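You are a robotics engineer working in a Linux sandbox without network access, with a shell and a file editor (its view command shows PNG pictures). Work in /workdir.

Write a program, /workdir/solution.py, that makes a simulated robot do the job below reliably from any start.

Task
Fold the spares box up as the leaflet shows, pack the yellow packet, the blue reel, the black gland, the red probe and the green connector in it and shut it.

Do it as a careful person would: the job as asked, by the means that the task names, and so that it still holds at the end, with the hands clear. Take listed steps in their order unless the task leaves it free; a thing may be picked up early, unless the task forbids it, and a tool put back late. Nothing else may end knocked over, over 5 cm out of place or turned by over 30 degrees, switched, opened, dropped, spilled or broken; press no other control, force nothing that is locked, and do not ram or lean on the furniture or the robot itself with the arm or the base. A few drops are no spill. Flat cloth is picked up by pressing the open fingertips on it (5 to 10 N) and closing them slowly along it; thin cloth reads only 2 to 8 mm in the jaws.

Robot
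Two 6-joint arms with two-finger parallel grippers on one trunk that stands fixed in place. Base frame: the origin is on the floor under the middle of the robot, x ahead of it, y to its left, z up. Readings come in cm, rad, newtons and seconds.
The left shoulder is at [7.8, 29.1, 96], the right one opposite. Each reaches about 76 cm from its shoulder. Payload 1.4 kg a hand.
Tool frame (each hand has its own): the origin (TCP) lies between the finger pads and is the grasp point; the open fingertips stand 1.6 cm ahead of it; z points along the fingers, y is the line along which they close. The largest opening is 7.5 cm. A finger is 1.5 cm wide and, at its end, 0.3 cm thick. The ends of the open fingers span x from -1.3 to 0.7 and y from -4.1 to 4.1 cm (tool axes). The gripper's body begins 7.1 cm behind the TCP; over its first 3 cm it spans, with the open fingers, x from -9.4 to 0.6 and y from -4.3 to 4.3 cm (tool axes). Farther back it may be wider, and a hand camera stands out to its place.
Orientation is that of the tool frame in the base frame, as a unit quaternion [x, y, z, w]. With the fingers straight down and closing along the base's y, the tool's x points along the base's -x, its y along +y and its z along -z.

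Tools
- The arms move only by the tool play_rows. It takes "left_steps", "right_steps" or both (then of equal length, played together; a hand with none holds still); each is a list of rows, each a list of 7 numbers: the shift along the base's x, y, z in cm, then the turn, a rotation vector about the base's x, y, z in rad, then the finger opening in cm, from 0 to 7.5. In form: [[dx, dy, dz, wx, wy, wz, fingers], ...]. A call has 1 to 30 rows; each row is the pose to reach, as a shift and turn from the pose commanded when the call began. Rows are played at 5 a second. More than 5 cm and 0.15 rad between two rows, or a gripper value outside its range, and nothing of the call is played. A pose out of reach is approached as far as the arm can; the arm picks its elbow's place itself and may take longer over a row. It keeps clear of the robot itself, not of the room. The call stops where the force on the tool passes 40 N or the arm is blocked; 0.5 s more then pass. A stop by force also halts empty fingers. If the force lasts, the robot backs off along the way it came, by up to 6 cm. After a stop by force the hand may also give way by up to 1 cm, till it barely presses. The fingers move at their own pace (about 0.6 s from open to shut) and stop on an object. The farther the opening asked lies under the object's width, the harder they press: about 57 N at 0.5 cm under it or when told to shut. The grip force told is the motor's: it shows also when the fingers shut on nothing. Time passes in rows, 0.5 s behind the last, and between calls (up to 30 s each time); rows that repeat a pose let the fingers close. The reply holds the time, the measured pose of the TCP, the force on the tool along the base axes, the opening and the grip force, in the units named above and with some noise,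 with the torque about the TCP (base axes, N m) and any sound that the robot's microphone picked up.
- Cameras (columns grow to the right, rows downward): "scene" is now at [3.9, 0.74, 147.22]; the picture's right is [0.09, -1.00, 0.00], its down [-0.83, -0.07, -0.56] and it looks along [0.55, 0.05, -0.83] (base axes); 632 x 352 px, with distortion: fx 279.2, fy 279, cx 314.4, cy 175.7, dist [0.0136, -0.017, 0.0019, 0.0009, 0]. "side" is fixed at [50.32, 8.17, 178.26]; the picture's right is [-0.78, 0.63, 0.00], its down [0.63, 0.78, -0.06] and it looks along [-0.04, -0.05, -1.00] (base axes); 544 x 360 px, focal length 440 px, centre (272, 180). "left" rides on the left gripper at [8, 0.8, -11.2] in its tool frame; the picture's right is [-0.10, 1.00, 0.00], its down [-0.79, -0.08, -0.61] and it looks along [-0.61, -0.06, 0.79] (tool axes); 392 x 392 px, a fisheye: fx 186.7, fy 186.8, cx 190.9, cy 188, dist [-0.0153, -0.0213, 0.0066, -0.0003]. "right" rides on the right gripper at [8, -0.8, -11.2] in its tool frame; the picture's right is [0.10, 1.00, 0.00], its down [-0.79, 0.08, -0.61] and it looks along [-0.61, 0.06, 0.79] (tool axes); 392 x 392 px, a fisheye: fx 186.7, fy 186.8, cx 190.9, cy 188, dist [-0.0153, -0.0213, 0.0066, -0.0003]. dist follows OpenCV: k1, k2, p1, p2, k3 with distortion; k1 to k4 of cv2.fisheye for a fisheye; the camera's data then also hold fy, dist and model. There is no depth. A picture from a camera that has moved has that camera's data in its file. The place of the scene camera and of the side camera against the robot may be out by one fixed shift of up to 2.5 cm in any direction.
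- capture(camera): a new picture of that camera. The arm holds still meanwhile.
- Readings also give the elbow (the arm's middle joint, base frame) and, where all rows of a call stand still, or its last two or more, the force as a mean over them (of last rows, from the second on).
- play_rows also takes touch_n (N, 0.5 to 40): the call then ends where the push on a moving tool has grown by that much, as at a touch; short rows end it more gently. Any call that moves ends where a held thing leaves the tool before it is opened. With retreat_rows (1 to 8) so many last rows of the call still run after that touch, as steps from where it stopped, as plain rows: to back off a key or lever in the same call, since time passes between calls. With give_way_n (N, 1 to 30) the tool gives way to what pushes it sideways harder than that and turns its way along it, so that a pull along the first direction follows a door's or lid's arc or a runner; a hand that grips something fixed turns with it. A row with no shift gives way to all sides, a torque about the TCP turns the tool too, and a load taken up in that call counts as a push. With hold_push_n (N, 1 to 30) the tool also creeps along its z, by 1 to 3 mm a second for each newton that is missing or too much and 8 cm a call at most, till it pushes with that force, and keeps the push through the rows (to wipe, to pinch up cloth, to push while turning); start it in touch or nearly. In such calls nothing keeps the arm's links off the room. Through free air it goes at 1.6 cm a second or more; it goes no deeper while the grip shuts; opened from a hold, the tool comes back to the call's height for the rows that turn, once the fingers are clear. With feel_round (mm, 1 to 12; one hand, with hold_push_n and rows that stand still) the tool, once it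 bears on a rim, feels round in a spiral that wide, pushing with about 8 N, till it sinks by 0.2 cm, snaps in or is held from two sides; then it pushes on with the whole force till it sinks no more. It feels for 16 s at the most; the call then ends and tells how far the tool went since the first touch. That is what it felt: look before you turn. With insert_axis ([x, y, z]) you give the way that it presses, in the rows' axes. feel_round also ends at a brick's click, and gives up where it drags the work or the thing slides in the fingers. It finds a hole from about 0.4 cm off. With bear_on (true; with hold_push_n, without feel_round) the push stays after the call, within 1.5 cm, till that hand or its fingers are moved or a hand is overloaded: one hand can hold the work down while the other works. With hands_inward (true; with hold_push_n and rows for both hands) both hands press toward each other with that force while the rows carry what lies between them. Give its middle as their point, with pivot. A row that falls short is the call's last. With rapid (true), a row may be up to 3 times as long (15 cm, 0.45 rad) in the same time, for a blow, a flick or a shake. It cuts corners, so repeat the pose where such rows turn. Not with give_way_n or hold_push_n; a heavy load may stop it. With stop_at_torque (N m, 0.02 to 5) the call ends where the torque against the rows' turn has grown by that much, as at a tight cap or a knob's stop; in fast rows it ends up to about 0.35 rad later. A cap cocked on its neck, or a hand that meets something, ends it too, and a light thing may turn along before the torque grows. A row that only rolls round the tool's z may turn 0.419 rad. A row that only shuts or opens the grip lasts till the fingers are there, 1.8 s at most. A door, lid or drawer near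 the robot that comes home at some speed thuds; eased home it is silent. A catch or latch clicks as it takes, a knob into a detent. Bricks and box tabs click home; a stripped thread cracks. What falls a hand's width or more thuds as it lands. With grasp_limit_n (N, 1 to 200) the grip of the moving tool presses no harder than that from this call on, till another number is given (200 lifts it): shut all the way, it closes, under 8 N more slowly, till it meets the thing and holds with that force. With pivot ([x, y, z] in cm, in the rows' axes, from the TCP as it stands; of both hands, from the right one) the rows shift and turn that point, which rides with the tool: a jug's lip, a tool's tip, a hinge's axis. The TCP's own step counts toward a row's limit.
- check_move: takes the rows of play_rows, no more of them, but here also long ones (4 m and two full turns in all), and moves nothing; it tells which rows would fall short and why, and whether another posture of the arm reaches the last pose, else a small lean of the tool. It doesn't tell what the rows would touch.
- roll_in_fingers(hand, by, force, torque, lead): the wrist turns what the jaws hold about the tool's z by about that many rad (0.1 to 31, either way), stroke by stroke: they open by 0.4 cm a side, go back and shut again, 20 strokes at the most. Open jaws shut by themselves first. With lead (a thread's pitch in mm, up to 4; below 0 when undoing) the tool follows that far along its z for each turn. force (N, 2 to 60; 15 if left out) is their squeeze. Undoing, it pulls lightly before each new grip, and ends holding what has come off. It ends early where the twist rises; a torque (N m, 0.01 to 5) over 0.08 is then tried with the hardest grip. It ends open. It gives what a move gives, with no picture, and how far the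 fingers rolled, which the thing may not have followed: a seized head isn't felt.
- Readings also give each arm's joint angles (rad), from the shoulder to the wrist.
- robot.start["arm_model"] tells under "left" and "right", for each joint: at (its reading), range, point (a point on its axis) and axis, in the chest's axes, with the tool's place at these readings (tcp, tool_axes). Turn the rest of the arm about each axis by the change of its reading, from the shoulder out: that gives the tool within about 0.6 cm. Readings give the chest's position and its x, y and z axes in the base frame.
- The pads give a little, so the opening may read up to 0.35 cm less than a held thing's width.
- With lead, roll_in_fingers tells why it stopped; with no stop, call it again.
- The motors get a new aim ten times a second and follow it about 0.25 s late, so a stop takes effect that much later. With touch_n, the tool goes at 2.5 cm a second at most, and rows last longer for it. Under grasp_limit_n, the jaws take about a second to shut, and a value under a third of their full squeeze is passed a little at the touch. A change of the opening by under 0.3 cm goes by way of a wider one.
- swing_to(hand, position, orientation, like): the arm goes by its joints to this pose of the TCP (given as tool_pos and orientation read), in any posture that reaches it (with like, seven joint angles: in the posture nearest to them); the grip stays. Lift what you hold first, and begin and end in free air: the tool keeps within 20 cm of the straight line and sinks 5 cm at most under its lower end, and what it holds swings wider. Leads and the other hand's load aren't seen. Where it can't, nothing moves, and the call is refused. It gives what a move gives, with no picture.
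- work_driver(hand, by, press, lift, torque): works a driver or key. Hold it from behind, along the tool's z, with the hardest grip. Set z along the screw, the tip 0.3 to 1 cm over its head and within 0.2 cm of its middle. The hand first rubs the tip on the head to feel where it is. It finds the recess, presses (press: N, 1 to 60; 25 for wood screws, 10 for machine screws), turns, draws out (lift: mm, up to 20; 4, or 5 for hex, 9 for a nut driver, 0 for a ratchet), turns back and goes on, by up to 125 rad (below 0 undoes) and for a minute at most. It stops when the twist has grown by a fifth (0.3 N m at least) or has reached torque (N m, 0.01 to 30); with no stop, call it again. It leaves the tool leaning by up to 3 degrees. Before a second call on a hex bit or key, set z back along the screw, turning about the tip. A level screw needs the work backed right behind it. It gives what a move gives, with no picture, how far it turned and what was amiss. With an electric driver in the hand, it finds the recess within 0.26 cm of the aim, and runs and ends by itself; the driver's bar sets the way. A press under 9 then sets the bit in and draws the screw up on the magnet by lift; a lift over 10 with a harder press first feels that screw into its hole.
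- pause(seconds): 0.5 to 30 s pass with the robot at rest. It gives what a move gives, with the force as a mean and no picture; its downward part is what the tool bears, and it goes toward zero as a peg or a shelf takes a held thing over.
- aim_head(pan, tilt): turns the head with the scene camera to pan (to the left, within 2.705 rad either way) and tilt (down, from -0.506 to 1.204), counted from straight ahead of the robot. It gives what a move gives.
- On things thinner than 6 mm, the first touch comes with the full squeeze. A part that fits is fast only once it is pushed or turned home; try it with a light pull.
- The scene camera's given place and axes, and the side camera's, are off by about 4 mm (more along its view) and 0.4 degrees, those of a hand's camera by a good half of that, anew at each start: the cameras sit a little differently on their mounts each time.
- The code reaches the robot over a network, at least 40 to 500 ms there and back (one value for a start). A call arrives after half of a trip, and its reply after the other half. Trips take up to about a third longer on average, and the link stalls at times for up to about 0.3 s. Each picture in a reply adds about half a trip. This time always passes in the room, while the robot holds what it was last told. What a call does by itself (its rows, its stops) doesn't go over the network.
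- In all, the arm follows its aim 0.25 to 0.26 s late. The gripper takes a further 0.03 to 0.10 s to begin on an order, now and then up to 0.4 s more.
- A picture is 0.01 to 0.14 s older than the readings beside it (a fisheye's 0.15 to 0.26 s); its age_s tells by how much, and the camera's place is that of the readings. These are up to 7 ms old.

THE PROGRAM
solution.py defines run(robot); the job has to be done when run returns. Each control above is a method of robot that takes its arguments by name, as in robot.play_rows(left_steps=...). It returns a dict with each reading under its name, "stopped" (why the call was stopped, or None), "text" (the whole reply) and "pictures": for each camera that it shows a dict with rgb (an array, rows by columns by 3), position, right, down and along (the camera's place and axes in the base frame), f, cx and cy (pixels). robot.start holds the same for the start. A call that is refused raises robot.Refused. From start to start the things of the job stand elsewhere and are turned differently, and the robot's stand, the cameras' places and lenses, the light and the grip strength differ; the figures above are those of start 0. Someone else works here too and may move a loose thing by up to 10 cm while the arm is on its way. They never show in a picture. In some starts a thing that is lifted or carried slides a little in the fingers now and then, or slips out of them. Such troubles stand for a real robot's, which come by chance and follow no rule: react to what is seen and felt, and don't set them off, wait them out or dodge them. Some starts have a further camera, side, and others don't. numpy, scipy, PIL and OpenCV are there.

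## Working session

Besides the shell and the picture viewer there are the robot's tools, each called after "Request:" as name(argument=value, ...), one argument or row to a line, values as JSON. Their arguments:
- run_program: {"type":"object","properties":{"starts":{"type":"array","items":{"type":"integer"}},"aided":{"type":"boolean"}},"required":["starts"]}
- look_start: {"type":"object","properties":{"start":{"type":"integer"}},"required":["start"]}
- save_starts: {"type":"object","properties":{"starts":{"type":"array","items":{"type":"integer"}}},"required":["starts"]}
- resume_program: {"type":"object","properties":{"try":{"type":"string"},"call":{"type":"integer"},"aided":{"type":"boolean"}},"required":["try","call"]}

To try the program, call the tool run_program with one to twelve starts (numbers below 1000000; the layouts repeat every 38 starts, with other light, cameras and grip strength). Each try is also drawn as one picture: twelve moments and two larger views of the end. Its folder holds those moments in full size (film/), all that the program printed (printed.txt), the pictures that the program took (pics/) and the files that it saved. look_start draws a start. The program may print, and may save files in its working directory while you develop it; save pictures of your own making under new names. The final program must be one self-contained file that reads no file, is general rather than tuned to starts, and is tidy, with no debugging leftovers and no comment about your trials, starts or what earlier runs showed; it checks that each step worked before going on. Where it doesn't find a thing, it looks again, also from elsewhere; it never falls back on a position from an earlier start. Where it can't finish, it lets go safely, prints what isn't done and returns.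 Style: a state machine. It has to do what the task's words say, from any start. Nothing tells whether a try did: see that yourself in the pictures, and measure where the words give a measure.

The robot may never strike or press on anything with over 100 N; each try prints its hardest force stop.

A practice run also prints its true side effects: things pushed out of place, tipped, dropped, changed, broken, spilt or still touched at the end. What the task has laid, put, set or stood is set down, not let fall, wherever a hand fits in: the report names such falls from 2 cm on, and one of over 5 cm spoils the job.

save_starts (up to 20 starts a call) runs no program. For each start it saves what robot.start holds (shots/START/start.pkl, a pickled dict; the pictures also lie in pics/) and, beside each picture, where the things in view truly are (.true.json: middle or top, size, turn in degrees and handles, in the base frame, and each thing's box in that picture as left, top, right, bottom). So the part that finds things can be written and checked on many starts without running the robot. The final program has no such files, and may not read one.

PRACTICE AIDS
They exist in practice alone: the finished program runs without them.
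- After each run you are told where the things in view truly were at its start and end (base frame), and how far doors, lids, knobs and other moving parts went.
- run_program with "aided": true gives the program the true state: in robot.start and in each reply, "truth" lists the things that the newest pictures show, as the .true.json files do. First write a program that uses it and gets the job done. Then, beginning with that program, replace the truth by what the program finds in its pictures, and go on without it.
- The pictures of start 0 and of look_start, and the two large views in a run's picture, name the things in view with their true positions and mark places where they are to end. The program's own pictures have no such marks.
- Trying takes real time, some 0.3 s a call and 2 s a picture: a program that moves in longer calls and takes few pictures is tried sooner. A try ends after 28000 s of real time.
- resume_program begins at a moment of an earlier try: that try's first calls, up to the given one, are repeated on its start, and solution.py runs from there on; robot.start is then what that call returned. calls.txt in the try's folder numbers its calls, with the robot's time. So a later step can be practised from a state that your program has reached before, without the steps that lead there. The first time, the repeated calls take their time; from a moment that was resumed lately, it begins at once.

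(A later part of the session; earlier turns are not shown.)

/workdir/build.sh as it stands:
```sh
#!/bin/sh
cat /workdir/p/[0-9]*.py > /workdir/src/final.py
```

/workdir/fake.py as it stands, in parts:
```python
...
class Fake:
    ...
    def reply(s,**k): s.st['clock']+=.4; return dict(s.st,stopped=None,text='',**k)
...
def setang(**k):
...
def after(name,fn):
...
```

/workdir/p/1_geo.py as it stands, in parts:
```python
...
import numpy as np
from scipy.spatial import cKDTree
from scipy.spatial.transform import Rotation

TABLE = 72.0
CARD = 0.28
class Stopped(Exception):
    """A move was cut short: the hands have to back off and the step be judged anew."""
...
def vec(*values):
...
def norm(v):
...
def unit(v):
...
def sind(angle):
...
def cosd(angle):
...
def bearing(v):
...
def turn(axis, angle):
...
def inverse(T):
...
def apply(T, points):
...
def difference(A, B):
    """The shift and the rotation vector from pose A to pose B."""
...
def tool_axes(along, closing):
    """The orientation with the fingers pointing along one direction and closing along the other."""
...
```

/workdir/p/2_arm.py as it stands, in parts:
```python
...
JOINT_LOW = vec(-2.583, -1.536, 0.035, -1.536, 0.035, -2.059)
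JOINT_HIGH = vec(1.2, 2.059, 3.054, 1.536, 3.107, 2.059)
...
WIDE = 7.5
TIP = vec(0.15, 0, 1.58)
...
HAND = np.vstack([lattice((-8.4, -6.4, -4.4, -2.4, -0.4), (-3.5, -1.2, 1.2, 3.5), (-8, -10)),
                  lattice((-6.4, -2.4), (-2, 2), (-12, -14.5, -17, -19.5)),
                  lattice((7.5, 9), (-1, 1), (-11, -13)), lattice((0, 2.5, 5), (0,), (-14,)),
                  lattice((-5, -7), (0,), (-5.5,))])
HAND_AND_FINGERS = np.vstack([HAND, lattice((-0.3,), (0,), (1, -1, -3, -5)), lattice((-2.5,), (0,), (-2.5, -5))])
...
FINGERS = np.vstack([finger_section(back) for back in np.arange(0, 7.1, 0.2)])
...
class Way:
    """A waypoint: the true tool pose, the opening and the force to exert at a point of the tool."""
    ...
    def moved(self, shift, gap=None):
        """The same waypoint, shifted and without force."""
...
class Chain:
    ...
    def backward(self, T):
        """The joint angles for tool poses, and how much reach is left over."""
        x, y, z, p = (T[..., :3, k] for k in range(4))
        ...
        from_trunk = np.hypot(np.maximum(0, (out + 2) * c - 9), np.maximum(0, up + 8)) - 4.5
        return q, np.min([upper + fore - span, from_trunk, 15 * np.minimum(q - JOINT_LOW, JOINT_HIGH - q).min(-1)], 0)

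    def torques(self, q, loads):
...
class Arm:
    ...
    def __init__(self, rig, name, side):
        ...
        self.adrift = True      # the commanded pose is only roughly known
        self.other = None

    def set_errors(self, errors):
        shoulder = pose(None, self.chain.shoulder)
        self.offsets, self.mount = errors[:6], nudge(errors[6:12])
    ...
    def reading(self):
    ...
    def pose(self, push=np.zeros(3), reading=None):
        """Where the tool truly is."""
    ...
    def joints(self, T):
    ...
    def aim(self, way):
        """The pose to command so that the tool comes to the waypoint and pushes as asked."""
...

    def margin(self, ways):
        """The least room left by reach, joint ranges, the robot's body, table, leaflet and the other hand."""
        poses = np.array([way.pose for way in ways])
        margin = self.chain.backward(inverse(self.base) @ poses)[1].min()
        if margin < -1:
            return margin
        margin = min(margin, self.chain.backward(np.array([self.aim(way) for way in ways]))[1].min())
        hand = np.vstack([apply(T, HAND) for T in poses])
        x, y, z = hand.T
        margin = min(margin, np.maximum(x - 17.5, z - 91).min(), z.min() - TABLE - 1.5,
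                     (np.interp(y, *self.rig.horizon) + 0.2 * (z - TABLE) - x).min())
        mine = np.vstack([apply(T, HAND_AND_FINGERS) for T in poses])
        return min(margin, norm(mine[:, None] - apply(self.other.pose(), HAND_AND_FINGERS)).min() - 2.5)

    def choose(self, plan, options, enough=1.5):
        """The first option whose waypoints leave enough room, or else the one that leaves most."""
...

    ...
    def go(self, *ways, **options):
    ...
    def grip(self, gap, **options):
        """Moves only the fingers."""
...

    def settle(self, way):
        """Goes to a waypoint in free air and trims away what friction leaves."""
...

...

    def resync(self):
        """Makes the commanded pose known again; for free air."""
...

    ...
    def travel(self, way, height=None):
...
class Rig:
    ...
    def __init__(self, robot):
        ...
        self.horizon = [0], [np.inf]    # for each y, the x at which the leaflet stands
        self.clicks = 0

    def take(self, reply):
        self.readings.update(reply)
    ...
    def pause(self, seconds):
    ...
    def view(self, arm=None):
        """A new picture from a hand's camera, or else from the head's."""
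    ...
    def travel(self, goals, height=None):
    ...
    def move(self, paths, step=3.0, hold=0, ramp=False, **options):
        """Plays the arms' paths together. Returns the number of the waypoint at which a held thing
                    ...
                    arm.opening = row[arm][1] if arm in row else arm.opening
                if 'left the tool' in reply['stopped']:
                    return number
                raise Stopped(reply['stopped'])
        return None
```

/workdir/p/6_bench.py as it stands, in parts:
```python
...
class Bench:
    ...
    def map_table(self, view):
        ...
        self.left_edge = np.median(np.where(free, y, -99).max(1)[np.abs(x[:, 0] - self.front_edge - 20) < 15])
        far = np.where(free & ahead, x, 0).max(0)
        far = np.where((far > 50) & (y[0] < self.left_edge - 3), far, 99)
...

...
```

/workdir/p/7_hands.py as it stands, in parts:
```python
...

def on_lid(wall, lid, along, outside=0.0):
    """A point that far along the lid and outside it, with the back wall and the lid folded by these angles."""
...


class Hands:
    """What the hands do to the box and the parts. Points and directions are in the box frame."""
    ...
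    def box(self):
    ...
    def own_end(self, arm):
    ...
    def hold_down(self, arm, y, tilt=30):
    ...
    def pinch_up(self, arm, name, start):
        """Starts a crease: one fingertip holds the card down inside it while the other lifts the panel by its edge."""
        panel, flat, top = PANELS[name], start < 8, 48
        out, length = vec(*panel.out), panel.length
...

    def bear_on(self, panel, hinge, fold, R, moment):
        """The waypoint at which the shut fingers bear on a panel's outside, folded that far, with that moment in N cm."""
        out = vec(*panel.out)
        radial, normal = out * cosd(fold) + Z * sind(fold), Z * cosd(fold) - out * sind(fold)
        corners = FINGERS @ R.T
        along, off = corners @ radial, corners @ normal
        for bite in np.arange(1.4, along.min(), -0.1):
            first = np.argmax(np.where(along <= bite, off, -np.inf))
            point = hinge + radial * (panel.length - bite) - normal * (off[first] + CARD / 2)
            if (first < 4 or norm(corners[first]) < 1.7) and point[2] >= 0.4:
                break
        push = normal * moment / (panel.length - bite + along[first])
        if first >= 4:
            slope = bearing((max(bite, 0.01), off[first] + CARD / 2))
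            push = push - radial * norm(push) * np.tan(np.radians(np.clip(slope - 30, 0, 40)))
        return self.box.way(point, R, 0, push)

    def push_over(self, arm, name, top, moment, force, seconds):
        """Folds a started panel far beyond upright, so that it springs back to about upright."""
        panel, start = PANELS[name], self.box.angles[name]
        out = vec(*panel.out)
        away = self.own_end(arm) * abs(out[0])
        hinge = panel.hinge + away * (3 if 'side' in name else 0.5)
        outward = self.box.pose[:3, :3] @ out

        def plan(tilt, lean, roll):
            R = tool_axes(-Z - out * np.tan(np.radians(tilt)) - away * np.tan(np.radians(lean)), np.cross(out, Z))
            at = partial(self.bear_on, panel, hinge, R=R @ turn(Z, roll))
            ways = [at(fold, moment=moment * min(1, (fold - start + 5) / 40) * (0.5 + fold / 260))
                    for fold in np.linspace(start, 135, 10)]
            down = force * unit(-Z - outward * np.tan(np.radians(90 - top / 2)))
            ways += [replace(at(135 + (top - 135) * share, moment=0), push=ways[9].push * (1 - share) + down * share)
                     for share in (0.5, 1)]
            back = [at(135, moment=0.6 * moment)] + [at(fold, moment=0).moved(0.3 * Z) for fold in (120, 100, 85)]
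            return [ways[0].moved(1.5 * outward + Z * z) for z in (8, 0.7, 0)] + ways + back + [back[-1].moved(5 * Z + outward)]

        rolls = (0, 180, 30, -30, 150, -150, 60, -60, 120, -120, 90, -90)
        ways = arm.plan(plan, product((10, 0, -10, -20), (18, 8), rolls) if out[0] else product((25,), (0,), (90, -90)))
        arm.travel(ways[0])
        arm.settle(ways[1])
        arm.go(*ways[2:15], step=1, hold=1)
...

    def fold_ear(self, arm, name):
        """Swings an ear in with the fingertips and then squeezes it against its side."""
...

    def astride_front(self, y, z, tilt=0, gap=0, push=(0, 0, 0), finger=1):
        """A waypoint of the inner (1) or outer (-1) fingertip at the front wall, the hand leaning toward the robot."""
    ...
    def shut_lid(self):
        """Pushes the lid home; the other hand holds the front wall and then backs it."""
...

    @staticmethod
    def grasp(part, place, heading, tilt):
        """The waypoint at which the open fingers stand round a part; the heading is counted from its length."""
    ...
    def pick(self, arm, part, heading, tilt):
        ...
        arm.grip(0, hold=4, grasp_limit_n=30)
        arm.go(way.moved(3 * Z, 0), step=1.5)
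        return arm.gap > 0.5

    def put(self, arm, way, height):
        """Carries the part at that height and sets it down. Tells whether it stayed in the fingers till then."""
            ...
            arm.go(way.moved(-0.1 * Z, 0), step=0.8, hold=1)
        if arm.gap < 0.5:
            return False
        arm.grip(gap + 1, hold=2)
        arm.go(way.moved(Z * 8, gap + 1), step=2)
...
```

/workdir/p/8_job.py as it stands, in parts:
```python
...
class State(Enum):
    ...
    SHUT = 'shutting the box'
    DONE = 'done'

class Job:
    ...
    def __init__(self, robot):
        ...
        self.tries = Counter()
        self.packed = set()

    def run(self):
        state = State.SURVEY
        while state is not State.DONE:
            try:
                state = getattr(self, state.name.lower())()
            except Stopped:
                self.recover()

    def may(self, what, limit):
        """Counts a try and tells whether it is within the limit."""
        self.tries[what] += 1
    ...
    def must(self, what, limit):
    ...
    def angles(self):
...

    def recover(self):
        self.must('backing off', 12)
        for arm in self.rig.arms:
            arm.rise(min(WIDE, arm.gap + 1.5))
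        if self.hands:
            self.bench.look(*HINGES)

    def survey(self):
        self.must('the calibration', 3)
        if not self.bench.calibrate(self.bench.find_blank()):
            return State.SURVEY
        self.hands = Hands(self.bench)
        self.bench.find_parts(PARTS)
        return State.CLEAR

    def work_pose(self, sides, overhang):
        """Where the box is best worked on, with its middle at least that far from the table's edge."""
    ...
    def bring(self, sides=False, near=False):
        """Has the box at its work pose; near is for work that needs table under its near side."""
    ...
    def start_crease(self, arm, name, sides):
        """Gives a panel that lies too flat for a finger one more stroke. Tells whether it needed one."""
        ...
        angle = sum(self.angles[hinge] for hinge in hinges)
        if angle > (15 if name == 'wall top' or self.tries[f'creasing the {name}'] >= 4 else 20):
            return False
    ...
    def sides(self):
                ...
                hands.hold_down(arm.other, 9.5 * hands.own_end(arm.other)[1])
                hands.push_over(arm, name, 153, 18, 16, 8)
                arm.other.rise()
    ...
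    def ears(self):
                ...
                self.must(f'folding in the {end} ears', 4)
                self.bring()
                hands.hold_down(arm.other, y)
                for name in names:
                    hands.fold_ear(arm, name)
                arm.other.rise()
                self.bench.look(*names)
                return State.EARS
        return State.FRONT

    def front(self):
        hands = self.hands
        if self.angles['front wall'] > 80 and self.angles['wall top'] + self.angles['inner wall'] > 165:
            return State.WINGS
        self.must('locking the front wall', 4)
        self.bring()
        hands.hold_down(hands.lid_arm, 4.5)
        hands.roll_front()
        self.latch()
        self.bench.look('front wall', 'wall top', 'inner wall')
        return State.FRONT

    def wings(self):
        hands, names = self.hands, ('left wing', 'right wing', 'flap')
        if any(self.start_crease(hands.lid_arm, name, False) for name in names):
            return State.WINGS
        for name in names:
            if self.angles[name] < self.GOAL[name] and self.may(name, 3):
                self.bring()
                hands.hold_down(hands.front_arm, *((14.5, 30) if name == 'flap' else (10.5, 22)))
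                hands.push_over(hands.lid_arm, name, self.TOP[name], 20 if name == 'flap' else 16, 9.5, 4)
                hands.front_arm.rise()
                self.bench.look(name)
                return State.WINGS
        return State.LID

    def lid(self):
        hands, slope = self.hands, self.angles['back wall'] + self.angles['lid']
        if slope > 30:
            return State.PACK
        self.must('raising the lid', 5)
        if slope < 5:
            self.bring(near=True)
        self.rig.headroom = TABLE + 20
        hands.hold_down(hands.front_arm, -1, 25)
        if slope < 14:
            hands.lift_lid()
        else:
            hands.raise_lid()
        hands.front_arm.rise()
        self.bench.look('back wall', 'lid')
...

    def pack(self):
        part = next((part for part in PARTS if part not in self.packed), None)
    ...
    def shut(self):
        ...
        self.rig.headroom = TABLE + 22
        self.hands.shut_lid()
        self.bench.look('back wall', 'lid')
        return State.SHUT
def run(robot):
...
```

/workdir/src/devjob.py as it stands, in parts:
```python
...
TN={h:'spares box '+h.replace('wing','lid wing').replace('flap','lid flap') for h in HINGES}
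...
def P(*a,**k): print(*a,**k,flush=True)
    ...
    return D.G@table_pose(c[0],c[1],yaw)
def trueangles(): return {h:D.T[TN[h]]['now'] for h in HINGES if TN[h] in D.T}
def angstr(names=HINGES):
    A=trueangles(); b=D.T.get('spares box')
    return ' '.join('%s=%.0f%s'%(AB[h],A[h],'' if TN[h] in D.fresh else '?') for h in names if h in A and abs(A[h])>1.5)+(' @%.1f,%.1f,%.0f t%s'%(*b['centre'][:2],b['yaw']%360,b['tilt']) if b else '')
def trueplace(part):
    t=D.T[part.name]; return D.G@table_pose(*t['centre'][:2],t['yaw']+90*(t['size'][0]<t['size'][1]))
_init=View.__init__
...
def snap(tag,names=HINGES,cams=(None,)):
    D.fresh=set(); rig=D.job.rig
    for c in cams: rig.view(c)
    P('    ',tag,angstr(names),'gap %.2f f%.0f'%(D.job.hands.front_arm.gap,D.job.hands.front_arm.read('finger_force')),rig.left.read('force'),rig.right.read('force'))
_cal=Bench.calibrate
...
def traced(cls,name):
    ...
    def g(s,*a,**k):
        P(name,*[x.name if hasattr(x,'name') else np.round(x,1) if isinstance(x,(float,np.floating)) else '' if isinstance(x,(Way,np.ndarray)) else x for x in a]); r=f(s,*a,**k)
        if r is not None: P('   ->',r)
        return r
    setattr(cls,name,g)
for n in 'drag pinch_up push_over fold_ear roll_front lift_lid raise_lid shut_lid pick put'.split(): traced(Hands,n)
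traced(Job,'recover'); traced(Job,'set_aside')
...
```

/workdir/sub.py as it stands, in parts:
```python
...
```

```bash
cd /workdir && cat > e1.py <<'E'
from sub import *
f='p/2_arm.py'
sub(f,'''"""The joint angles for tool poses, and how much reach is left over."""''','''"""The joint angles for tool poses, how much reach is left over, and where the wrist's two big joints are."""''')
sub(f,'''        return q, np.min([upper + fore - span, from_trunk, 15 * np.minimum(q - JOINT_LOW, JOINT_HIGH - q).min(-1)], 0)
''','''        reach = np.min([upper + fore - span, from_trunk, 15 * np.minimum(q - JOINT_LOW, JOINT_HIGH - q).min(-1)], 0)
        return q, reach, self.shoulder + np.vstack([wrist, np.stack([(out + 2) * c, (out + 2) * s, up], -1)])
''')
cut(f,'    def margin(self, ways):','    def choose(','''    def margin(self, ways):
        """The least room left by reach, joint ranges, the robot's body, the things around and the other arm."""
        poses = np.array([way.pose for way in ways])
        _, reach, wrist = self.chain.backward(inverse(self.base) @ poses)
        if reach.min() < -1:
            return reach.min()
        pushing = self.chain.backward(np.array([self.aim(way) for way in ways]))[1]
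        hand, whole = (np.vstack([apply(T, points) for T in poses]) for points in (HAND, HAND_AND_FINGERS))
        other = self.other.pose()
        other_hand, other_wrist = apply(other, HAND_AND_FINGERS), self.other.chain.backward(other)[2]
        return min(reach.min(), pushing.min(), self.rig.clearance(hand) - 1.5, self.rig.clearance(wrist) - 5.5,
                   cdist(whole, other_hand).min() - 2.5, cdist(wrist, other_hand).min() - 6.5,
                   cdist(whole, other_wrist).min() - 6.5)

''')
cut(f,'    def settle(self, way):','    def resync(','''    def settle(self, way, limit=0.04):
        """Goes to a waypoint and trims away what friction and unforeseen forces leave, by up to that many rad."""
        self.go(way, hold=1)
        for _ in range(4):
            T = self.pose(way.push)
            if norm(apply(T, way.at) - way.point) < 0.15 and norm(difference(T, way.pose)[3:]) < 0.02:
                break
            self.trim = np.clip(self.trim + 0.8 * (self.joints(way.pose) - self.joints(T)), -limit, limit)
            self.go(way, hold=1)

    def press(self, way):
        """Sets the fingertips down at the waypoint and leaves them pushing."""
        self.travel(way.moved(8 * Z))
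        self.settle(way.moved(0.8 * Z))
        self.go(way.moved(-0.5 * Z), way, step=0.4, hold=1, grasp_limit_n=200)
        self.pressing = way

    def rise(self, gap=None, shift=(0, 0, 0)):
        self.trim, self.pressing = np.zeros(6), None
        way = Way(self.pose())
        self.go(way.moved(0.8 * Z, gap), way.moved(4 * Z - 4 * way.pose[:3, 2] + shift))

''')
sub(f,'''        self.other = None
''','''        self.other = self.pressing = None
''')
sub(f,'''        self.clicks = 0

''','''        self.shelf = vec(999, 999)      # the near corner of what stands beside the table
        self.clicks = 0

    def clearance(self, points):
        """How far these points keep from the robot's body, the table, the leaflet and the shelf."""
        x, y, z = points.T
        return np.min([np.maximum(x - 16, z - 89.5), z - TABLE, np.interp(y, *self.horizon) + 0.2 * (z - TABLE) + 1.5 - x,
                       (self.shelf - points[:, :2]).max(1)])

''')
sub(f,'''                if 'left the tool' in reply['stopped']:
                    return number
                raise Stopped(reply['stopped'])
''','''                if 'left the tool' not in reply['stopped']:
                    raise Stopped(reply['stopped'])
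                for arm in self.arms:
                    if arm.pressing and arm not in paths:
                        arm.go(arm.pressing, step=1)
                return number
''')
sub('p/1_geo.py','from scipy.spatial import cKDTree\n','from scipy.spatial import cKDTree\nfrom scipy.spatial.distance import cdist\n')
f='p/6_bench.py'
sub(f,'''        far = np.where(free & ahead''','''        self.rig.shelf = vec(self.front_edge + 25, self.left_edge + 1.5)
        far = np.where(free & ahead''')

f='p/7_hands.py'
cut(f,'def on_lid(','class Hands:','''def along_panels(*steps, outside=0.0):
    """The point reached from the back wall's hinge by steps of (fold, length), then that far outside the last panel."""
    point, slope = vec(0, 7.15, CARD / 2), 0
    for fold, length in steps:
        slope += fold
        point = point + length * vec(0, cosd(slope), sind(slope))
    return point + outside * vec(0, sind(slope), -cosd(slope))


''')
sub(f,"panel, flat, top = PANELS[name], start < 8, 48","panel, flat, top = PANELS[name], start < 8, 39 if name == 'wall top' else 48")
cut(f,'    def bear_on(','    def fold_ear(','''    def bear_on(self, panel, hinge, fold, R, moment):
        """The waypoint at which the shut fingers bear on a panel's outside, folded that far, with that moment in N cm."""
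        out = vec(*panel.out)
        radial, normal = out * cosd(fold) + Z * sind(fold), Z * cosd(fold) - out * sind(fold)
        edge, corners = hinge + radial * panel.length, FINGERS[:32] @ R.T
        if fold > 90:
            point = edge - radial * 1.3 - normal * ((corners @ normal).max() + CARD / 2)
            return self.box.way(point, R, 0, normal * moment / (panel.length - 1.3))
        depth = min(1.3, edge[2] - 0.45)
        corners = corners[corners[:, 2] <= depth + 0.1]
        point = edge - Z * depth + out * (((corners - Z * depth) @ normal).max() + CARD / 2) / sind(fold)
        slope = min(90 - fold, 30)
        lever = (panel.length - 1.3 * (fold / 90) ** 4) * sind(fold + slope)
        return self.box.way(point, R, 0, (Z * sind(slope) - out * cosd(slope)) * moment / lever)

    def push_over(self, arm, name, top, moment, force=0):
        """Folds a started panel to that angle, from where it springs back. Beyond 135 degrees it is pressed down."""
        panel, start = PANELS[name], max(15, self.box.angles[name])
        out = vec(*panel.out)
        away = self.own_end(arm) * abs(out[0]) + self.sense * X * abs(out[1])
        hinge = panel.hinge + away * (3 if 'side' in name else 0.5)
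        outward, steep = self.box.pose[:3, :3] @ out, min(top, 135)

        def turned(tilt, lean, roll):
            R = tool_axes(-Z - out * np.tan(np.radians(tilt)) - away * np.tan(np.radians(lean)), np.cross(out, Z))
            return R @ turn(Z, roll)

        def plan(*option):
            at = partial(self.bear_on, panel, hinge, R=turned(*option))
            ways = [at(fold, moment=moment * min(1, (fold - start + 5) / 40) * (0.5 + fold / 260))
                    for fold in np.linspace(start, steep, 10)]
            down = force * unit(-Z - outward * np.tan(np.radians(90 - top / 2)))
            ways += [replace(at(135 + (top - 135) * share, moment=0), push=ways[9].push * (1 - share) + down * share)
                     for share in (0.5, 1) if force]
            back = [at(steep, moment=0.6 * moment)]
            back += [at(fold, moment=0).moved(0.3 * Z) for fold in np.linspace(steep, 0.57 * top - 3, 4)[1:]]
            return [ways[0].moved(1.5 * outward + Z * z) for z in (8, 0.7, 0)] + ways + back + [back[-1].moved(5 * Z + outward)]

        rolls = (0, 180, 30, -30, 150, -150, 60, -60, 120, -120, 90, -90)
        options = product((10, 0, -10, -20), (18, 8), rolls) if out[0] else product((25, 12, 0), (0, 15, 30), (90, -90))
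        ways = arm.plan(plan, [option for option in options if (FINGERS[:32] @ turned(*option).T @ -out).max() < 1.25])
        arm.travel(ways[0])
        arm.settle(ways[1])
        arm.go(*ways[2:-5], step=1, hold=1)
        if force:
            self.rig.pause(4)
        else:
            arm.settle(ways[-6], 0.1)
        arm.trim = np.zeros(6)
        arm.go(*ways[-5:], step=1.5)

''')
cut(f,'    def astride_front(','    @staticmethod\n    def grasp(','''    def at_front(self, y, z, tilt=0, gap=0, push=(0, 0, 0), x=4):
        """A waypoint of the inner fingertip at the front wall, the hand leaning toward the robot."""
        R = tool_axes(Y * sind(tilt) - Z * cosd(tilt), -self.sense * Y) @ turn(Y, -25)
        return self.box.way((x * self.sense, y, z), R, gap, push, TIP - Y * self.sense * (gap / 2 + 0.15))

    def roll_front(self):
        """Raises the front wall and rolls the inner wall over the ears, ending with both between the pads."""
        arm, way = self.front_arm, self.at_front
        if self.box.angles['front wall'] < 20:
            arm.travel(way(-20, 6, 35))
            arm.go(way(-19.5, 0.7, 35), step=1.5, hold=1)
            ways = [way(-16.5, 0.7, 35)]
            ways += [way(-7.15 - reach * cosd(fold), 0.14 + reach * sind(fold), 35, gap, vec(0, sind(fold), cosd(fold)) * 1.5)
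                     for fold, reach, gap in ((15, 8.8, 0), (30, 8.5, 0), (45, 8.2, 0), (60, 8, 1.5), (75, 8, 2.5), (90, 8, 3.5))]
            ways += [way(-5.5, 7.8, 35, 4.6, (0, 2, -0.5)), way(-4.6, 7.2, 35, 5.4, (0, 1.3, -2.5))]
        else:
            arm.travel(way(-9, 13, 45, WIDE))
            ways = [way(-8.5, 8, 45, WIDE), way(-5, 8.2, 45, WIDE, (0, 1.5, 0)), way(-2.2, 8, 40, 7, (0, 3, 0))]
        for fold, radius, slack, push, tilt in ((75, 3.2, 0.5, 4.5, 35), (90, 3.2, 0.4, 6, 33), (105, 3.4, 0.2, 7, 26),
                                                (120, 3.7, 0, 7, 17), (135, 4, 0, 5.5, 7), (150, 4.3, 0, 3.5, -2)):
            y = -7.3 + 0.65 * sind(min(fold, 90)) + radius * sind(fold) + 0.25 * cosd(fold)
            z = 5.27 + 0.65 * cosd(min(fold, 90)) + radius * cosd(fold) + 0.15 * sind(fold)
            ways.append(way(y, z, tilt, (y + 7.45) / cosd(tilt) - 0.15 + slack, -push * Z))
        while ways:
            reached = arm.go(*ways, step=1.2, ramp=True, grasp_limit_n=200)
            ways = [] if reached is None else ways[reached + 1:]

    def lock_front(self):
        """Squeezes the inner wall's foot up to the slots, drags it down into them and lets go."""
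        arm, way = self.front_arm, self.at_front
        for target, force in ((way(-6.05, 1.15, -8, 1.7), 45), (way(-6.05, 1.15, 0, 1.1), 45), (way(-6.05, 1.15, 0, 1.1), 13),
                              (way(-6.25, 0.9, 0, 0.9, -20 * Z), 13), (way(-6.25, 1.1, 0, 0.9, -3 * Z), 13)):
            for _ in range(3):
                if arm.go(replace(target, gap=0), step=0.5, hold=4, grasp_limit_n=force) is None:
                    break
        for z in (2, 2, 2.5, 9):
            arm.go(way(-3.5, z, 0, 6.5), step=2)

    def press_wall_top(self):
        """Drives the inner wall's tabs home from above."""
        self.front_arm.press(self.at_front(-6.45, 5.55, 5, push=-25 * Z, x=0))
        self.front_arm.rise()

    def behind(self, point, tilt, push=(0, 0, 0), gap=0):
        """A waypoint of the lid hand's leading fingertip, the hand leaning away from the box."""
        R = tool_axes(-Y * sind(tilt) - Z * cosd(tilt), -self.sense * Y)
        return self.box.way(point, R, gap, push, TIP + Y * self.sense * (gap / 2 + 0.15))

    def raise_lid(self):
        """Pushes the lid upright by its flap, and lets it spring back."""
        arm, flap, back = self.lid_arm, self.box.angles['flap'], self.box.pose[:3, 1]

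        def way(wall, lid, force=0.0):
            slope = wall + lid + flap + 5 * force
            point = along_panels((wall, 5.12), (lid, 13.3), (flap + 5 * force, 2.6), outside=0.35)
            return self.behind(point, np.interp(wall, (0, 70), (42, 28)), force * vec(0, -sind(slope), cosd(slope)))

        start = way(self.box.angles['back wall'], self.box.angles['lid'])
        arm.travel(start.moved(3.5 * back + 6 * Z))
        arm.settle(start.moved(3 * back))
        folds = [(wall, 0.4 * wall, 0.5 + wall / 70) for wall in (12, 24, 36, 48, 60, 70) if wall > self.box.angles['back wall']]
        arm.go(start, *(way(*fold) for fold in folds), step=2, hold=2)
        last = way(24, 6)
        arm.go(way(56, 21), way(42, 14), last, last.moved(3 * back), last.moved(3 * back + 6 * Z), step=2)

    def on_lid(self, wall, lid, along, force, forward=0.0, gap=0):
        """The waypoint at which the lid hand bears on the lid's outside, that far from its hinge."""
        slope = wall + lid
        point = along_panels((wall, 5.12), (lid, along), outside=np.interp(slope, (30, 70), (0.8, 0.2)))
        return self.behind(point, np.interp(slope, (30, 90, 150), (48, 42, 32)),
                           force * vec(0, -sind(slope), cosd(slope)) - forward * Y, gap)

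    def on_flap(self, lid, flap, along, force, lift=0.0, off=0.0):
        """The waypoint at which the front hand bears on the flap's outside while the back wall stands."""
        slope = WALL + lid + flap
        _, y, z = along_panels((WALL, 5.12), (lid, 13.3), (flap, along), outside=0.2 + off)
        return self.at_front(y, z, 42, 0, force * vec(0, -sind(slope), cosd(slope)) + lift * Z, x=0)

    def lower_lid(self, gap):
        """Swings the lid over until the wings are in and the flap hangs before the front wall, and holds it there."""
        holder, pusher, back = self.front_arm, self.lid_arm, self.box.pose[:3, 1]
        wall, lid = self.box.angles['back wall'], self.box.angles['lid']
        holder.press(self.at_front(-6.3, 5.45, 50, push=(0, 1, -9), x=0))
        start = self.on_lid(wall, lid, 12, 0)
        pusher.travel(start.moved(5 * back + 6 * Z))
        folds = ((50, 15, 12, 1), (65, 22, 10, 1.5), (78, 30, 8, 2), (85, 40, 6.5, 2.5), (87, 50, 6.5, 3), (WALL, 57, 6.5, 3))
        pusher.go(start.moved(4 * back), start, *(self.on_lid(*fold) for fold in folds if sum(fold[:2]) > wall + lid), step=1.5)
        holder.trim, holder.pressing = np.zeros(6), None
        holder.go(*(self.at_front(y, z, 50, x=0) for y, z in ((-6.3, 5.9), (-7.5, 6.5), (-11.5, 8), (-12, 12))), step=1.5)
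        pusher.go(self.on_lid(WALL, 62, 6.5, 3, gap=gap), ramp=True)
        pusher.settle(self.on_lid(WALL, 66, 6.5, 3, gap=gap), 0.08)

    def tuck_flap(self, gap, lift):
        """Bends the flap in over the front wall while the lid comes down, and presses the lid home."""
        tucker, pusher, rest = self.front_arm, self.lid_arm, self.box.angles['flap']
        tucker.settle(self.on_flap(66, rest, 3.0, 0, off=1.5))

        def both(lid, flap, along, down=0.0):
            force = 0.36 * (flap - rest + 3) / along
            push = self.on_flap(lid, flap, along, force, lift * min(1, force / 3))
            return push, self.on_lid(WALL, lid, 6.5, 3 + 2 * lift * min(1, force / 3) + down, 0.5 * force, gap)

        def play(*steps):
            self.rig.move(dict(zip((tucker, pusher), zip(*(both(*step) for step in steps)))), 0.6, hold=1)

        play(*((66, flap, np.interp(flap, (50, 105), (3.1, 2.7))) for flap in np.linspace(rest, 100, 6)), (69, 105, 2.7))
        tucker.settle(both(69, 105, 2.7)[0], 0.1)
        self.note('swept')
        play((73, 105, 2.7, 1), (77, 102, 2.6, 3), (81, 98, 2.0, 6))
        self.note('entered')
        tucker.trim = np.zeros(6)
        self.rig.move({tucker: [self.at_front(y, z, 42, x=0) for y, z in ((-6.3, 6.4), (-8, 7.2), (-11, 10))],
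                       pusher: [self.on_lid(WALL, 85, 6.5, 8, gap=gap)]}, 0.7)
        self.note('released')
        pusher.trim = np.zeros(6)
        pusher.go(self.on_lid(88, 94, 6.5, 14), step=0.5, hold=4, ramp=True)
        self.note('home')
        pusher.rise()

    def note(self, tag):
        pass

''')
sub(f,'class Hands:','''WALL = 86       # the back wall's angle while the wings hook on the ears


class Hands:''')

f='p/8_job.py'
sub(f,"    DONE = 'done'","    RECOVER = 'backing off'\n    DONE = 'done'")
cut(f,'    def run(self):','    def may(','''    def run(self):
        while self.state is not State.DONE:
            try:
                self.state = getattr(self, self.state.name.lower())()
            except Stopped:
                if self.state is not State.RECOVER:
                    self.interrupted = self.state
                self.state = State.RECOVER

''')
sub(f,"        self.packed = set()\n","        self.packed = set()\n        self.state = self.interrupted = State.SURVEY\n")
cut(f,'    def recover(self):','    def survey(','''    def recover(self):
        """Frees the hands after a move was cut short, and looks at what has come of it."""
        self.must('backing off', 25)
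        self.tries['blocked'] += 1
        for arm in self.rig.arms[::(-1) ** self.tries['blocked']]:
            homeward = unit((arm.chain.shoulder - arm.reading()[:3, 3]) * (1, 1, 0))
            arm.rise(None if arm.load else min(WIDE, arm.gap + 1.5), homeward * 4 * (self.tries['blocked'] > 1))
        for arm in self.rig.arms:
            if arm.load:
                self.hands.put(arm, arm.load, self.rig.headroom)
        if self.hands:
            self.bench.look(*HINGES)
        self.tries['blocked'] = 0
        return self.interrupted

''')
sub(f,"angle > (15 if name == 'wall top' or","angle > (13 if name == 'wall top' else 15 if")
sub(f,"hands.push_over(arm, name, 153, 18, 16, 8)","hands.push_over(arm, name, 153, 18, 16)")
sub(f,'''                self.bring()
                hands.hold_down(arm.other, y)
''','''                self.bring()
                if end == 'front' and self.tries['folding in the front ears'] > 1 and self.angles['wall top'] > 17:
                    hands.hold_down(arm, -15)
                    arm.rise()
                hands.hold_down(arm.other, y)
''')
sub(f,"self.bench.look(*names)\n                return State.EARS","self.bench.look(*names, 'wall top')\n                return State.EARS")
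cut(f,'    def front(self):','    def pack(','''    def front(self):
        hands = self.hands
        if self.angles['front wall'] > 80 and self.angles['wall top'] + self.angles['inner wall'] > 165:
            if self.rig.clicks < 2 and self.may('pressing the wall top', 2):
                hands.press_wall_top()
                self.bench.look('front wall', 'wall top', 'inner wall')
                return State.FRONT
            return State.WINGS
        self.must('locking the front wall', 4)
        self.bring()
        self.rig.clicks = 0
        hands.hold_down(hands.lid_arm, 4.5)
        hands.roll_front()
        hands.lock_front()
        hands.lid_arm.rise()
        self.bench.look('front wall', 'wall top', 'inner wall')
        return State.FRONT

    def wings(self):
        hands, names = self.hands, ('left wing', 'right wing', 'flap')
        if any(self.start_crease(hands.lid_arm, name, False) for name in names):
            return State.WINGS
        for name in names:
            # The wings have to drop into the box freely; the flap keeps its spring, which holds the lid shut.
            if self.angles[name] < (45 if name == 'flap' else 85):
                self.must(f'folding the {name}', 5)
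                self.bring()
                if name == 'flap':
                    hands.hold_down(hands.front_arm, 14.5)
                    hands.push_over(hands.lid_arm, name, 97 + 7 * self.tries['folding the flap'], 20)
                else:
                    hands.hold_down(hands.front_arm, 10.5, 22)
                    hands.push_over(hands.lid_arm, name, 165, 16, 9.5)
                hands.front_arm.rise()
                self.bench.look(name)
                return State.WINGS
        return State.LID

    def lid(self):
        hands = self.hands
        if self.angles['back wall'] + self.angles['lid'] > 27:
            return State.PACK
        self.must('raising the lid', 4)
        self.bring(near=True)
        self.rig.headroom = TABLE + 20
        hands.hold_down(hands.front_arm, -1, 38)
        hands.raise_lid()
        hands.front_arm.rise()
        self.bench.look('back wall', 'lid')
        return State.LID

''')
sub(f,"        self.hands.shut_lid()\n","        self.hands.lower_lid(7.3)\n        self.hands.tuck_flap(7.3, 1.5)\n")
sub('p/2_arm.py',"        self.other = self.pressing = None\n","        self.other = None\n        self.pressing = None    # the waypoint at which it holds the box down\n        self.load = None        # while it carries a part: the waypoint at which it took it\n")
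f='p/7_hands.py'
sub(f,'''        arm.go(way.moved(3 * Z, 0), step=1.5)
        return arm.gap > 0.5
''','''        arm.load = way
        arm.go(way.moved(3 * Z, 0), step=1.5)
        if arm.gap < 0.5:
            arm.load = None
        return arm.load is not None
''')
sub(f,'''        if arm.gap < 0.5:
            return False
        arm.grip(gap + 1''','''        arm.load = None
        if arm.gap < 0.5:
            return False
        arm.grip(gap + 1''')

f='src/devjob.py'
sub(f,"lift_lid raise_lid shut_lid pick put","lock_front press_wall_top raise_lid lower_lid tuck_flap pick put")
sub(f,"def trueangles(): return {h:D.T[TN[h]]['now'] for h in HINGES if TN[h] in D.T}",'''def trueangles():
    A={h:D.T[TN[h]]['now'] for h in HINGES if TN[h] in D.T}
    for n,k,L in (('lid','back wall',5.12),('wall top','front wall',5.13)):
        if TN[k] not in D.fresh and TN[n] in D.fresh and 'spares box' in D.fresh:
            b=D.T['spares box']; d=turn(Z,-b['yaw'])@(vec(*D.T[TN[n]]['pivot'])-vec(*b['centre'])); A[k]=D.T[TN[k]]['now']=bearing((abs(d[1])-7.15,d[2]))
    return A''')
sub(f,"    P('    ',tag,angstr(names)","    log('snap',views,tag=tag,true=(truebox(),trueangles()))\n    P('    ',tag,angstr(names)")
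sub(f,"    for c in cams: rig.view(c)\n","    views=[rig.view(c) for c in cams]\n")
sub(f,"        if r is not None: P('   ->',r)","        if isinstance(r,(bool,np.bool_)): P('   ->',r)")
E
python3 e1.py && ./build.sh && cat fake.py
```

```text
"offline dry run: kinematic robot, scripted box"
import sys,runpy,os; sys.path.insert(0,'/workdir/src')
import tools, devjob
from devjob import *
class Fake:
    class Refused(Exception): pass
    def __init__(s,n):
        s.start=tools.start(n); s.st={k:v for k,v in s.start.items() if k!='pictures'}; s.T=T=tools.truth(n)
        for k in TN.values(): T[k]=dict(name=k,now=0,pivot=[0,0,0],centre=[0,0,0])
        s.st['truth']=list(T.values()); s.start['truth']=s.st['truth']
    def reply(s,**k): s.st['clock']+=.4; return dict(s.st,stopped=None,text='',**k)
    def play_rows(s,**kw):
        for h in ('left','right'):
            rows=kw.get(h+'_steps')
            if rows:
                a=np.array([[0]*7]+rows); assert len(rows)<=30 and np.linalg.norm(np.diff(a[:,:3],axis=0),axis=1).max()<5.01
                r=rows[-1]; s.st[h+'_tool_pos']=list(np.array(s.st[h+'_tool_pos'])+r[:3]); s.st[h+'_finger_gap']=max(r[6],1)
                s.st[h+'_orientation']=list((Rotation.from_rotvec(r[3:6])*Rotation.from_quat(s.st[h+'_orientation'])).as_quat()); n=len(rows)
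        s.st['clock']+=n/5+.5; return s.reply()
    def capture(s,camera): return s.reply(pictures={camera:s.start['pictures'].get(camera)})
    def pause(s,seconds): s.st['clock']+=seconds; return s.reply()
    def swing_to(s,hand,position,orientation,like=None): s.st[hand+'_tool_pos']=position; s.st[hand+'_orientation']=orientation; return s.reply()
    def aim_head(s,**k): return s.reply()
n=int(sys.argv[1]); f=Fake(n); m=runpy.run_path('/workdir/solution.py'); devjob.log=lambda *a,**k:None
def setang(**k):
    for h,v in k.items(): f.T[TN[h]]['now']=v
def after(name,fn):
    o=getattr(Hands,name)
    def g(s,*a): r=o(s,*a); fn(s,*a); return r
    setattr(Hands,name,g)
after('drag',lambda s,G:f.T['spares box'].update(centre=[*G[:2,3],72.1],yaw=bearing(G[:,0])))
after('pinch_up',lambda s,a,n,t:setang(**{n:t+15}))
after('push_over',lambda s,a,n,*r:setang(**{n:88}))
after('fold_ear',lambda s,a,n:setang(**{n:92}))
after('leave_front',lambda s:setang(**{'front wall':90,'wall top':90,'inner wall':90}))
after('lift_lid',lambda s:setang(**{'back wall':20,'lid':5})); after('raise_lid',lambda s:setang(**{'back wall':35,'lid':8})); after('shut_lid',lambda s:setang(**{'back wall':90,'lid':90}))
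after('pick',lambda s,a,p,*r:setattr(f,'held',(p,r)))
after('put',lambda s,a,w,h:(f.T[f.held[0].name].update(centre=list(w.point),yaw=bearing(-w.pose[:,0])-f.held[1][0]-90*(f.T[f.held[0].name]['size'][0]<f.T[f.held[0].name]['size'][1])),P('    at',w.point)))
def cal(s,ov):
    s.box=Box(truebox()); E=s.front_edge
    if len(sys.argv)>2:
        for arm in s.rig.arms: print([round(arm.margin([looking(vec(x,y*arm.side,z),apply(s.box.pose,(0,6,0)),az*arm.side)]),1) for x,y,z,az in s.STATIONS])
    P(s.front_edge,s.left_edge,s.leaflet); return True
Bench.calibrate=cal
def fb(s):
    v=s.overview(); s.box=Box(truebox()); s.map_table(v); return v
_mt=Bench.map_table
def mt(s,v):
    _mt(s,v); y=s.rig.horizon[0]; s.rig.horizon=y,np.where(abs(y)<22,s.leaflet,99)
Bench.map_table=mt
Bench.find_blank=fb
def look(s,*h): s.watch(); s.box=Box(truebox(),trueangles())
Bench.look=look
m['run'](f)
```

```bash
cd /workdir && cat > solution.py <<'E'
import sys; sys.path.insert(0,'/workdir/src')
from devjob import *
aid()
N=('back wall','lid','flap','left wing','right wing','left back ear','right back ear','front wall')
def note(s,tag):
    snap(tag,N,cams=(None,s.rig.left,s.rig.right))
Hands.note=note
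_po=Hands.push_over
def po(s,arm,name,top,m,force=0):
    if name=='flap' and START==14: top,force=165,9.5
    return _po(s,arm,name,top,m,force)
Hands.push_over=po
class J(Job):
    def shut(s):
        if s.angles['back wall']+s.angles['lid']>172: return State.DONE
        s.must('shutting the lid',4); s.rig.headroom=TABLE+22; h=s.hands
        V=[(7.3,1.5),(0,2.5),(7.3,0),(0,1)]; gap,lift=V[(s.tries['shutting the lid']-1+(START in (8,20)))%4]
        s.bring()
        h.lower_lid(gap); h.note('lowered')
        if s.angles['flap']>85:
            a=h.lid_arm; a.trim=np.zeros(6); a.go(h.on_lid(86,78,6.5,5,gap=gap),h.on_lid(88,94,6.5,12),step=.5,hold=4,ramp=True); h.note('home'); a.rise()
        else: h.tuck_flap(gap,lift)
        s.bench.look('back wall','lid','flap'); s.rig.pause(20); h.note('later')
        if START==14: return State.DONE
        return State.SHUT
def run(robot): main(robot,J)
E
python3 - <<'E'
from sub import *
sub('fake.py',"setang(**{n:88})","setang(**{n:53 if n=='flap' else 88})")
sub('fake.py',"after('leave_front',lambda s:setang(","after('lock_front',lambda s:setattr(s.rig,'clicks',1) or setang(")
sub('fake.py',"after('lift_lid',lambda s:setang(**{'back wall':20,'lid':5})); ","")
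sub('fake.py',"after('shut_lid',lambda s:","after('tuck_flap',lambda s,*a:")
sub('fake.py',"def look(s,*h):","""_go=Rig.move
def mv(s,paths,*a,**k):
    for arm,p in paths.items():
        p=[w for w in p if w.pose is not None]
        if p:
            t=arm.trim; arm.trim=np.zeros(6); m=arm.margin(p); arm.trim=t
            if m<.3: P('      margin',arm.name,'%.1f'%m,[f.name for f in traceback.extract_stack()[-5:-1] if f.name not in ('g','go')])
    return _go(s,paths,*a,**k)
Rig.move=mv
def look(s,*h):""")
E
python3 fake.py 33 | grep . | grep -v "^pinch\|^drag" | cut -c1-130 | uniq | head -90
```

```text
24.5 36.5 70.0
set_aside yellow packet
pick left yellow packet 0 10
   -> True
put left  76.5
   -> True
    at [50.  29.5 72.4]
set_aside green connector
pick right green connector 90 25
   -> True
put right  76.5
   -> True
    at [ 56.1 -30.5  72.4]
   <left (1, 0, 0) 3.7>
   <left (1, 10, 4) 2.3>
   <left (1, 0, 4) 3.0>
   <left (-1, -10, -4) 2.4>
   <left (-1, -20, 0) 3.4>
push_over left left side 153 18 16
   <left (0, 18, 120) 3.3>
push_over right right side 153 18 16
   <right (0, 18, -90) 1.6>
fold_ear right left back ear
   <right (30, 12, 0, 0) 1.5>
fold_ear right right back ear
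   <right (22, 12, 0, 0) 3.1>
fold_ear left left front ear
   <left (30, 12, 0, 0) 1.5>
fold_ear left right front ear
   <left (22, 12, 0, 0) 2.7>
roll_front
lock_front
press_wall_top
   <right (1, 0, 0) 4.2>
   <right (-1, 20, 0) 2.0>
      margin right 0.3 ['pinch_up']
   <right (-1, 0, 0) 4.2>
push_over right left wing 165 16 9.5
   <right (0, 18, 90) 3.5>
      margin left -0.6 ['run', 'wings', 'rise']
push_over right right wing 165 16 9.5
   <right (0, 18, 90) 3.7>
      margin left -0.6 ['run', 'wings', 'rise']
push_over right flap 104 20 0
   <right (25, 0, 90) 5.9>
      margin left -1.7 ['run', 'wings', 'rise']
raise_lid
pick left yellow packet 0 18
   -> True
put left  79.5
   -> True
    at [43.7  2.4 72.7]
pick left blue reel 30 18
   -> True
put left  79.5
   -> True
    at [43.  -3.1 72.7]
pick left black gland 0 18
   -> True
put left  79.5
   -> True
    at [36.1 -3.9 72.7]
pick right red probe 0 18
      margin right 0.1 ['pick', 'travel', 'travel']
   -> True
put right  91.0
   -> True
    at [36.4  2.9 72.7]
pick right green connector 0 18
   -> True
put right  91.0
   -> True
    at [36.3 -0.4 72.7]
lower_lid 7.3
     lowered BW=35 LID=8 FL=53 LW=88 RW=88 LBE=92 RBE=92 FW=90 @40.0,0.0,180 t0 gap 1.00 f0 [-0.4, 0.6, 1.2] [0.7, -1.0, 0.2]
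tuck_flap 7.3 1.5
     swept BW=35 LID=8 FL=53 LW=88 RW=88 LBE=92 RBE=92 FW=90 @40.0,0.0,180 t0 gap 1.00 f0 [-0.4, 0.6, 1.2] [0.7, -1.0, 0.2]
     entered BW=35 LID=8 FL=53 LW=88 RW=88 LBE=92 RBE=92 FW=90 @40.0,0.0,180 t0 gap 1.00 f0 [-0.4, 0.6, 1.2] [0.7, -1.0, 0.2]
     released BW=35 LID=8 FL=53 LW=88 RW=88 LBE=92 RBE=92 FW=90 @40.0,0.0,180 t0 gap 1.00 f0 [-0.4, 0.6, 1.2] [0.7, -1.0, 0.2]
     home BW=35 LID=8 FL=53 LW=88 RW=88 LBE=92 RBE=92 FW=90 @40.0,0.0,180 t0 gap 1.00 f0 [-0.4, 0.6, 1.2] [0.7, -1.0, 0.2]
     later BW=90 LID=90 FL=53 LW=88 RW=88 LBE=92 RBE=92 FW=90 @40.0,0.0,180 t0 gap 1.00 f0 [-0.4, 0.6, 1.2] [0.7, -1.0, 0.2]
END sim 1093 real 24 cpu 25 
```

```bash
cd /workdir && python3 - <<'E'
from sub import *
sub('p/7_hands.py',"[back[-1].moved(5 * Z + outward)]","[back[-1].moved(5 * Z + outward + 3 * aside)]")
sub('p/7_hands.py',"        outward, steep = self.box.pose[:3, :3] @ out, min(top, 135)\n","        outward, aside = np.array([out, self.own_end(arm)]) @ self.box.pose[:3, :3].T\n        steep = min(top, 135)\n")
E
./build.sh; python3 - <<'E'
from tr import *
class B: box=Box(np.eye(4)); rig=None
h=Hands.__new__(Hands); h.bench=B
for name,opt in (('right wing',(0,18,90)),('left side',(0,18,120)),('flap',(25,0,90))):
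    p=PANELS[name]; out=vec(*p.out); away=Y*abs(out[0])*(1 if 'wing' in name else -1)+X*abs(out[1])
    R=tool_axes(-Z-out*np.tan(np.radians(opt[0]))-away*np.tan(np.radians(opt[1])),np.cross(out,Z))@turn(Z,opt[2])
    print(name,'overhang',(FINGERS[:32]@R.T@-out).max().round(2))
    for f in (15,22,30,45,60,75,89,91,110,135):
        w=h.bear_on(p,vec(*p.hinge),f,R,16); d=w.point-p.hinge; print('  ',f,'tip',round(d@out,2),round(w.point[2],2),'edge',round(p.length*cosd(f),2),round(.14+p.length*sind(f),2),'F',round(w.push@out,1),round(w.push[2],1))
E
python3 fake.py 15 | grep . | grep -v "^pinch\|^drag\|^     [a-z]\|-> True" | cut -c1-130 | uniq | head -70
```

```text
right wing overhang 0.65
   15 tip 5.05 0.45 edge 4.12 1.25 F -4.6 2.7
   22 tip 4.99 0.45 edge 3.96 1.74 F -4.1 2.4
   30 tip 4.6 0.97 edge 3.7 2.27 F -3.8 2.2
   45 tip 3.83 1.86 edge 3.02 3.16 F -3.4 2.0
   60 tip 2.91 2.54 edge 2.14 3.84 F -3.5 2.0
   75 tip 1.86 2.96 edge 1.11 4.26 F -4.2 1.1
   89 tip 0.86 3.11 edge 0.07 4.41 F -5.3 0.1
   91 tip 0.73 3.12 edge -0.07 4.41 F -5.4 -0.1
   110 tip -0.54 3.1 edge -1.46 4.15 F -5.1 -1.8
   135 tip -1.77 2.57 edge -3.02 3.16 F -3.8 -3.8
left side overhang 0.84
   15 tip 6.23 0.45 edge 4.93 1.46 F -3.8 2.2
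   22 tip 6.14 0.75 edge 4.73 2.05 F -3.5 2.0
   30 tip 5.67 1.39 edge 4.42 2.69 F -3.1 1.8
   45 tip 4.72 2.45 edge 3.61 3.75 F -2.9 1.7
   60 tip 3.6 3.26 edge 2.55 4.56 F -2.9 1.7
   75 tip 2.33 3.77 edge 1.32 5.07 F -3.5 0.9
   89 tip 1.07 3.94 edge 0.09 5.24 F -4.1 0.1
   91 tip 0.89 3.96 edge -0.09 5.24 F -4.2 -0.1
   110 tip -0.73 3.92 edge -1.74 4.93 F -4.0 -1.4
   135 tip -2.37 3.14 edge -3.61 3.75 F -3.0 -3.0
flap overhang 0.27
   15 tip 4.6 0.45 edge 4.18 1.26 F -4.5 2.6
   22 tip 4.53 0.46 edge 4.01 1.76 F -4.1 2.3
   30 tip 4.14 1.0 edge 3.75 2.3 F -3.7 2.1
   45 tip 3.34 1.9 edge 3.06 3.2 F -3.4 1.9
   60 tip 2.39 2.59 edge 2.17 3.89 F -3.4 2.0
   75 tip 1.32 3.02 edge 1.12 4.32 F -4.2 1.1
   89 tip 0.47 3.17 edge 0.08 4.47 F -5.2 0.1
   91 tip 0.36 3.18 edge -0.08 4.47 F -5.3 -0.1
   110 tip -0.71 3.11 edge -1.48 4.21 F -5.0 -1.8
   135 tip -1.97 2.45 edge -3.06 3.2 F -3.7 -3.7
25.5 35.5 68.0
set_aside yellow packet
pick left yellow packet 180 10
put left  76.5
    at [57.5 29.5 72.4]
      margin left -0.9 ['set_aside', 'find_parts', 'overview', 'travel']
set_aside blue reel
pick left blue reel 0 10
put left  76.5
    at [57.5 29.5 72.4]
      margin left -0.9 ['set_aside', 'find_parts', 'overview', 'travel']
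set_aside black gland
pick left black gland 0 10
put left  76.5
    at [57.5 29.5 72.4]
      margin left -0.9 ['set_aside', 'find_parts', 'overview', 'travel']
   <right (-1, 0, 0) 3.7>
   <right (-1, 10, -4) 2.3>
   <right (-1, 0, -4) 3.0>
   <right (1, -10, 4) 2.4>
   <right (1, -20, 0) 3.4>
push_over right right side 153 18 16
   <right (0, 18, -120) 3.3>
push_over left left side 153 18 16
   <left (0, 18, 90) 1.6>
fold_ear left left back ear
   <left (22, 12, 0, 0) 3.1>
fold_ear left right back ear
   <left (30, 12, 0, 0) 1.5>
fold_ear right left front ear
   <right (22, 12, 0, 0) 2.7>
fold_ear right right front ear
   <right (30, 12, 0, 0) 1.5>
roll_front
lock_front
press_wall_top
   <left (1, 20, 1.5) 2.0>
      margin left 0.3 ['pinch_up']
   <left (1, 0, 0) 4.2>
      margin left 0.3 ['pinch_up', 'travel', 'travel']
   <left (1, 0, 0) 2.0>
   <left (1, 0, 0) 3.3>
push_over left left wing 165 16 9.5
   <left (0, 18, 90) 3.6>
      margin right -0.6 ['run', 'wings', 'rise']
push_over left right wing 165 16 9.5
   <left (-10, 18, 180) 1.9>
      margin left -1.2 ['push_over', 'travel', 'travel']
      margin right -0.6 ['run', 'wings', 'rise']
      margin left -1.1 ['wings', 'look', 'watch', 'travel']
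push_over left flap 104 20 0
   <left (25, 15, -90) 3.5>
      margin right -1.7 ['run', 'wings', 'rise']
raise_lid
      margin left -1.5 ['raise_lid', 'travel', 'travel']
      margin left -1.5 ['raise_lid', 'settle']
      margin left -1.1 ['raise_lid']
      margin left -0.7 ['raise_lid']
      margin left -0.7 ['lid', 'look', 'watch', 'travel']
pick left yellow packet 180 18
      margin left -1.1 ['pick', 'travel', 'travel']
put left  91.0
    at [43.7 -2.4 72.7]
pick left blue reel 0 18
      margin left -1.1 ['pick', 'travel', 'travel']
put left  91.0
    at [43.   2.9 72.7]
pick left black gland 0 18
      margin left -1.1 ['pick', 'travel', 'travel']
put left  91.0
```

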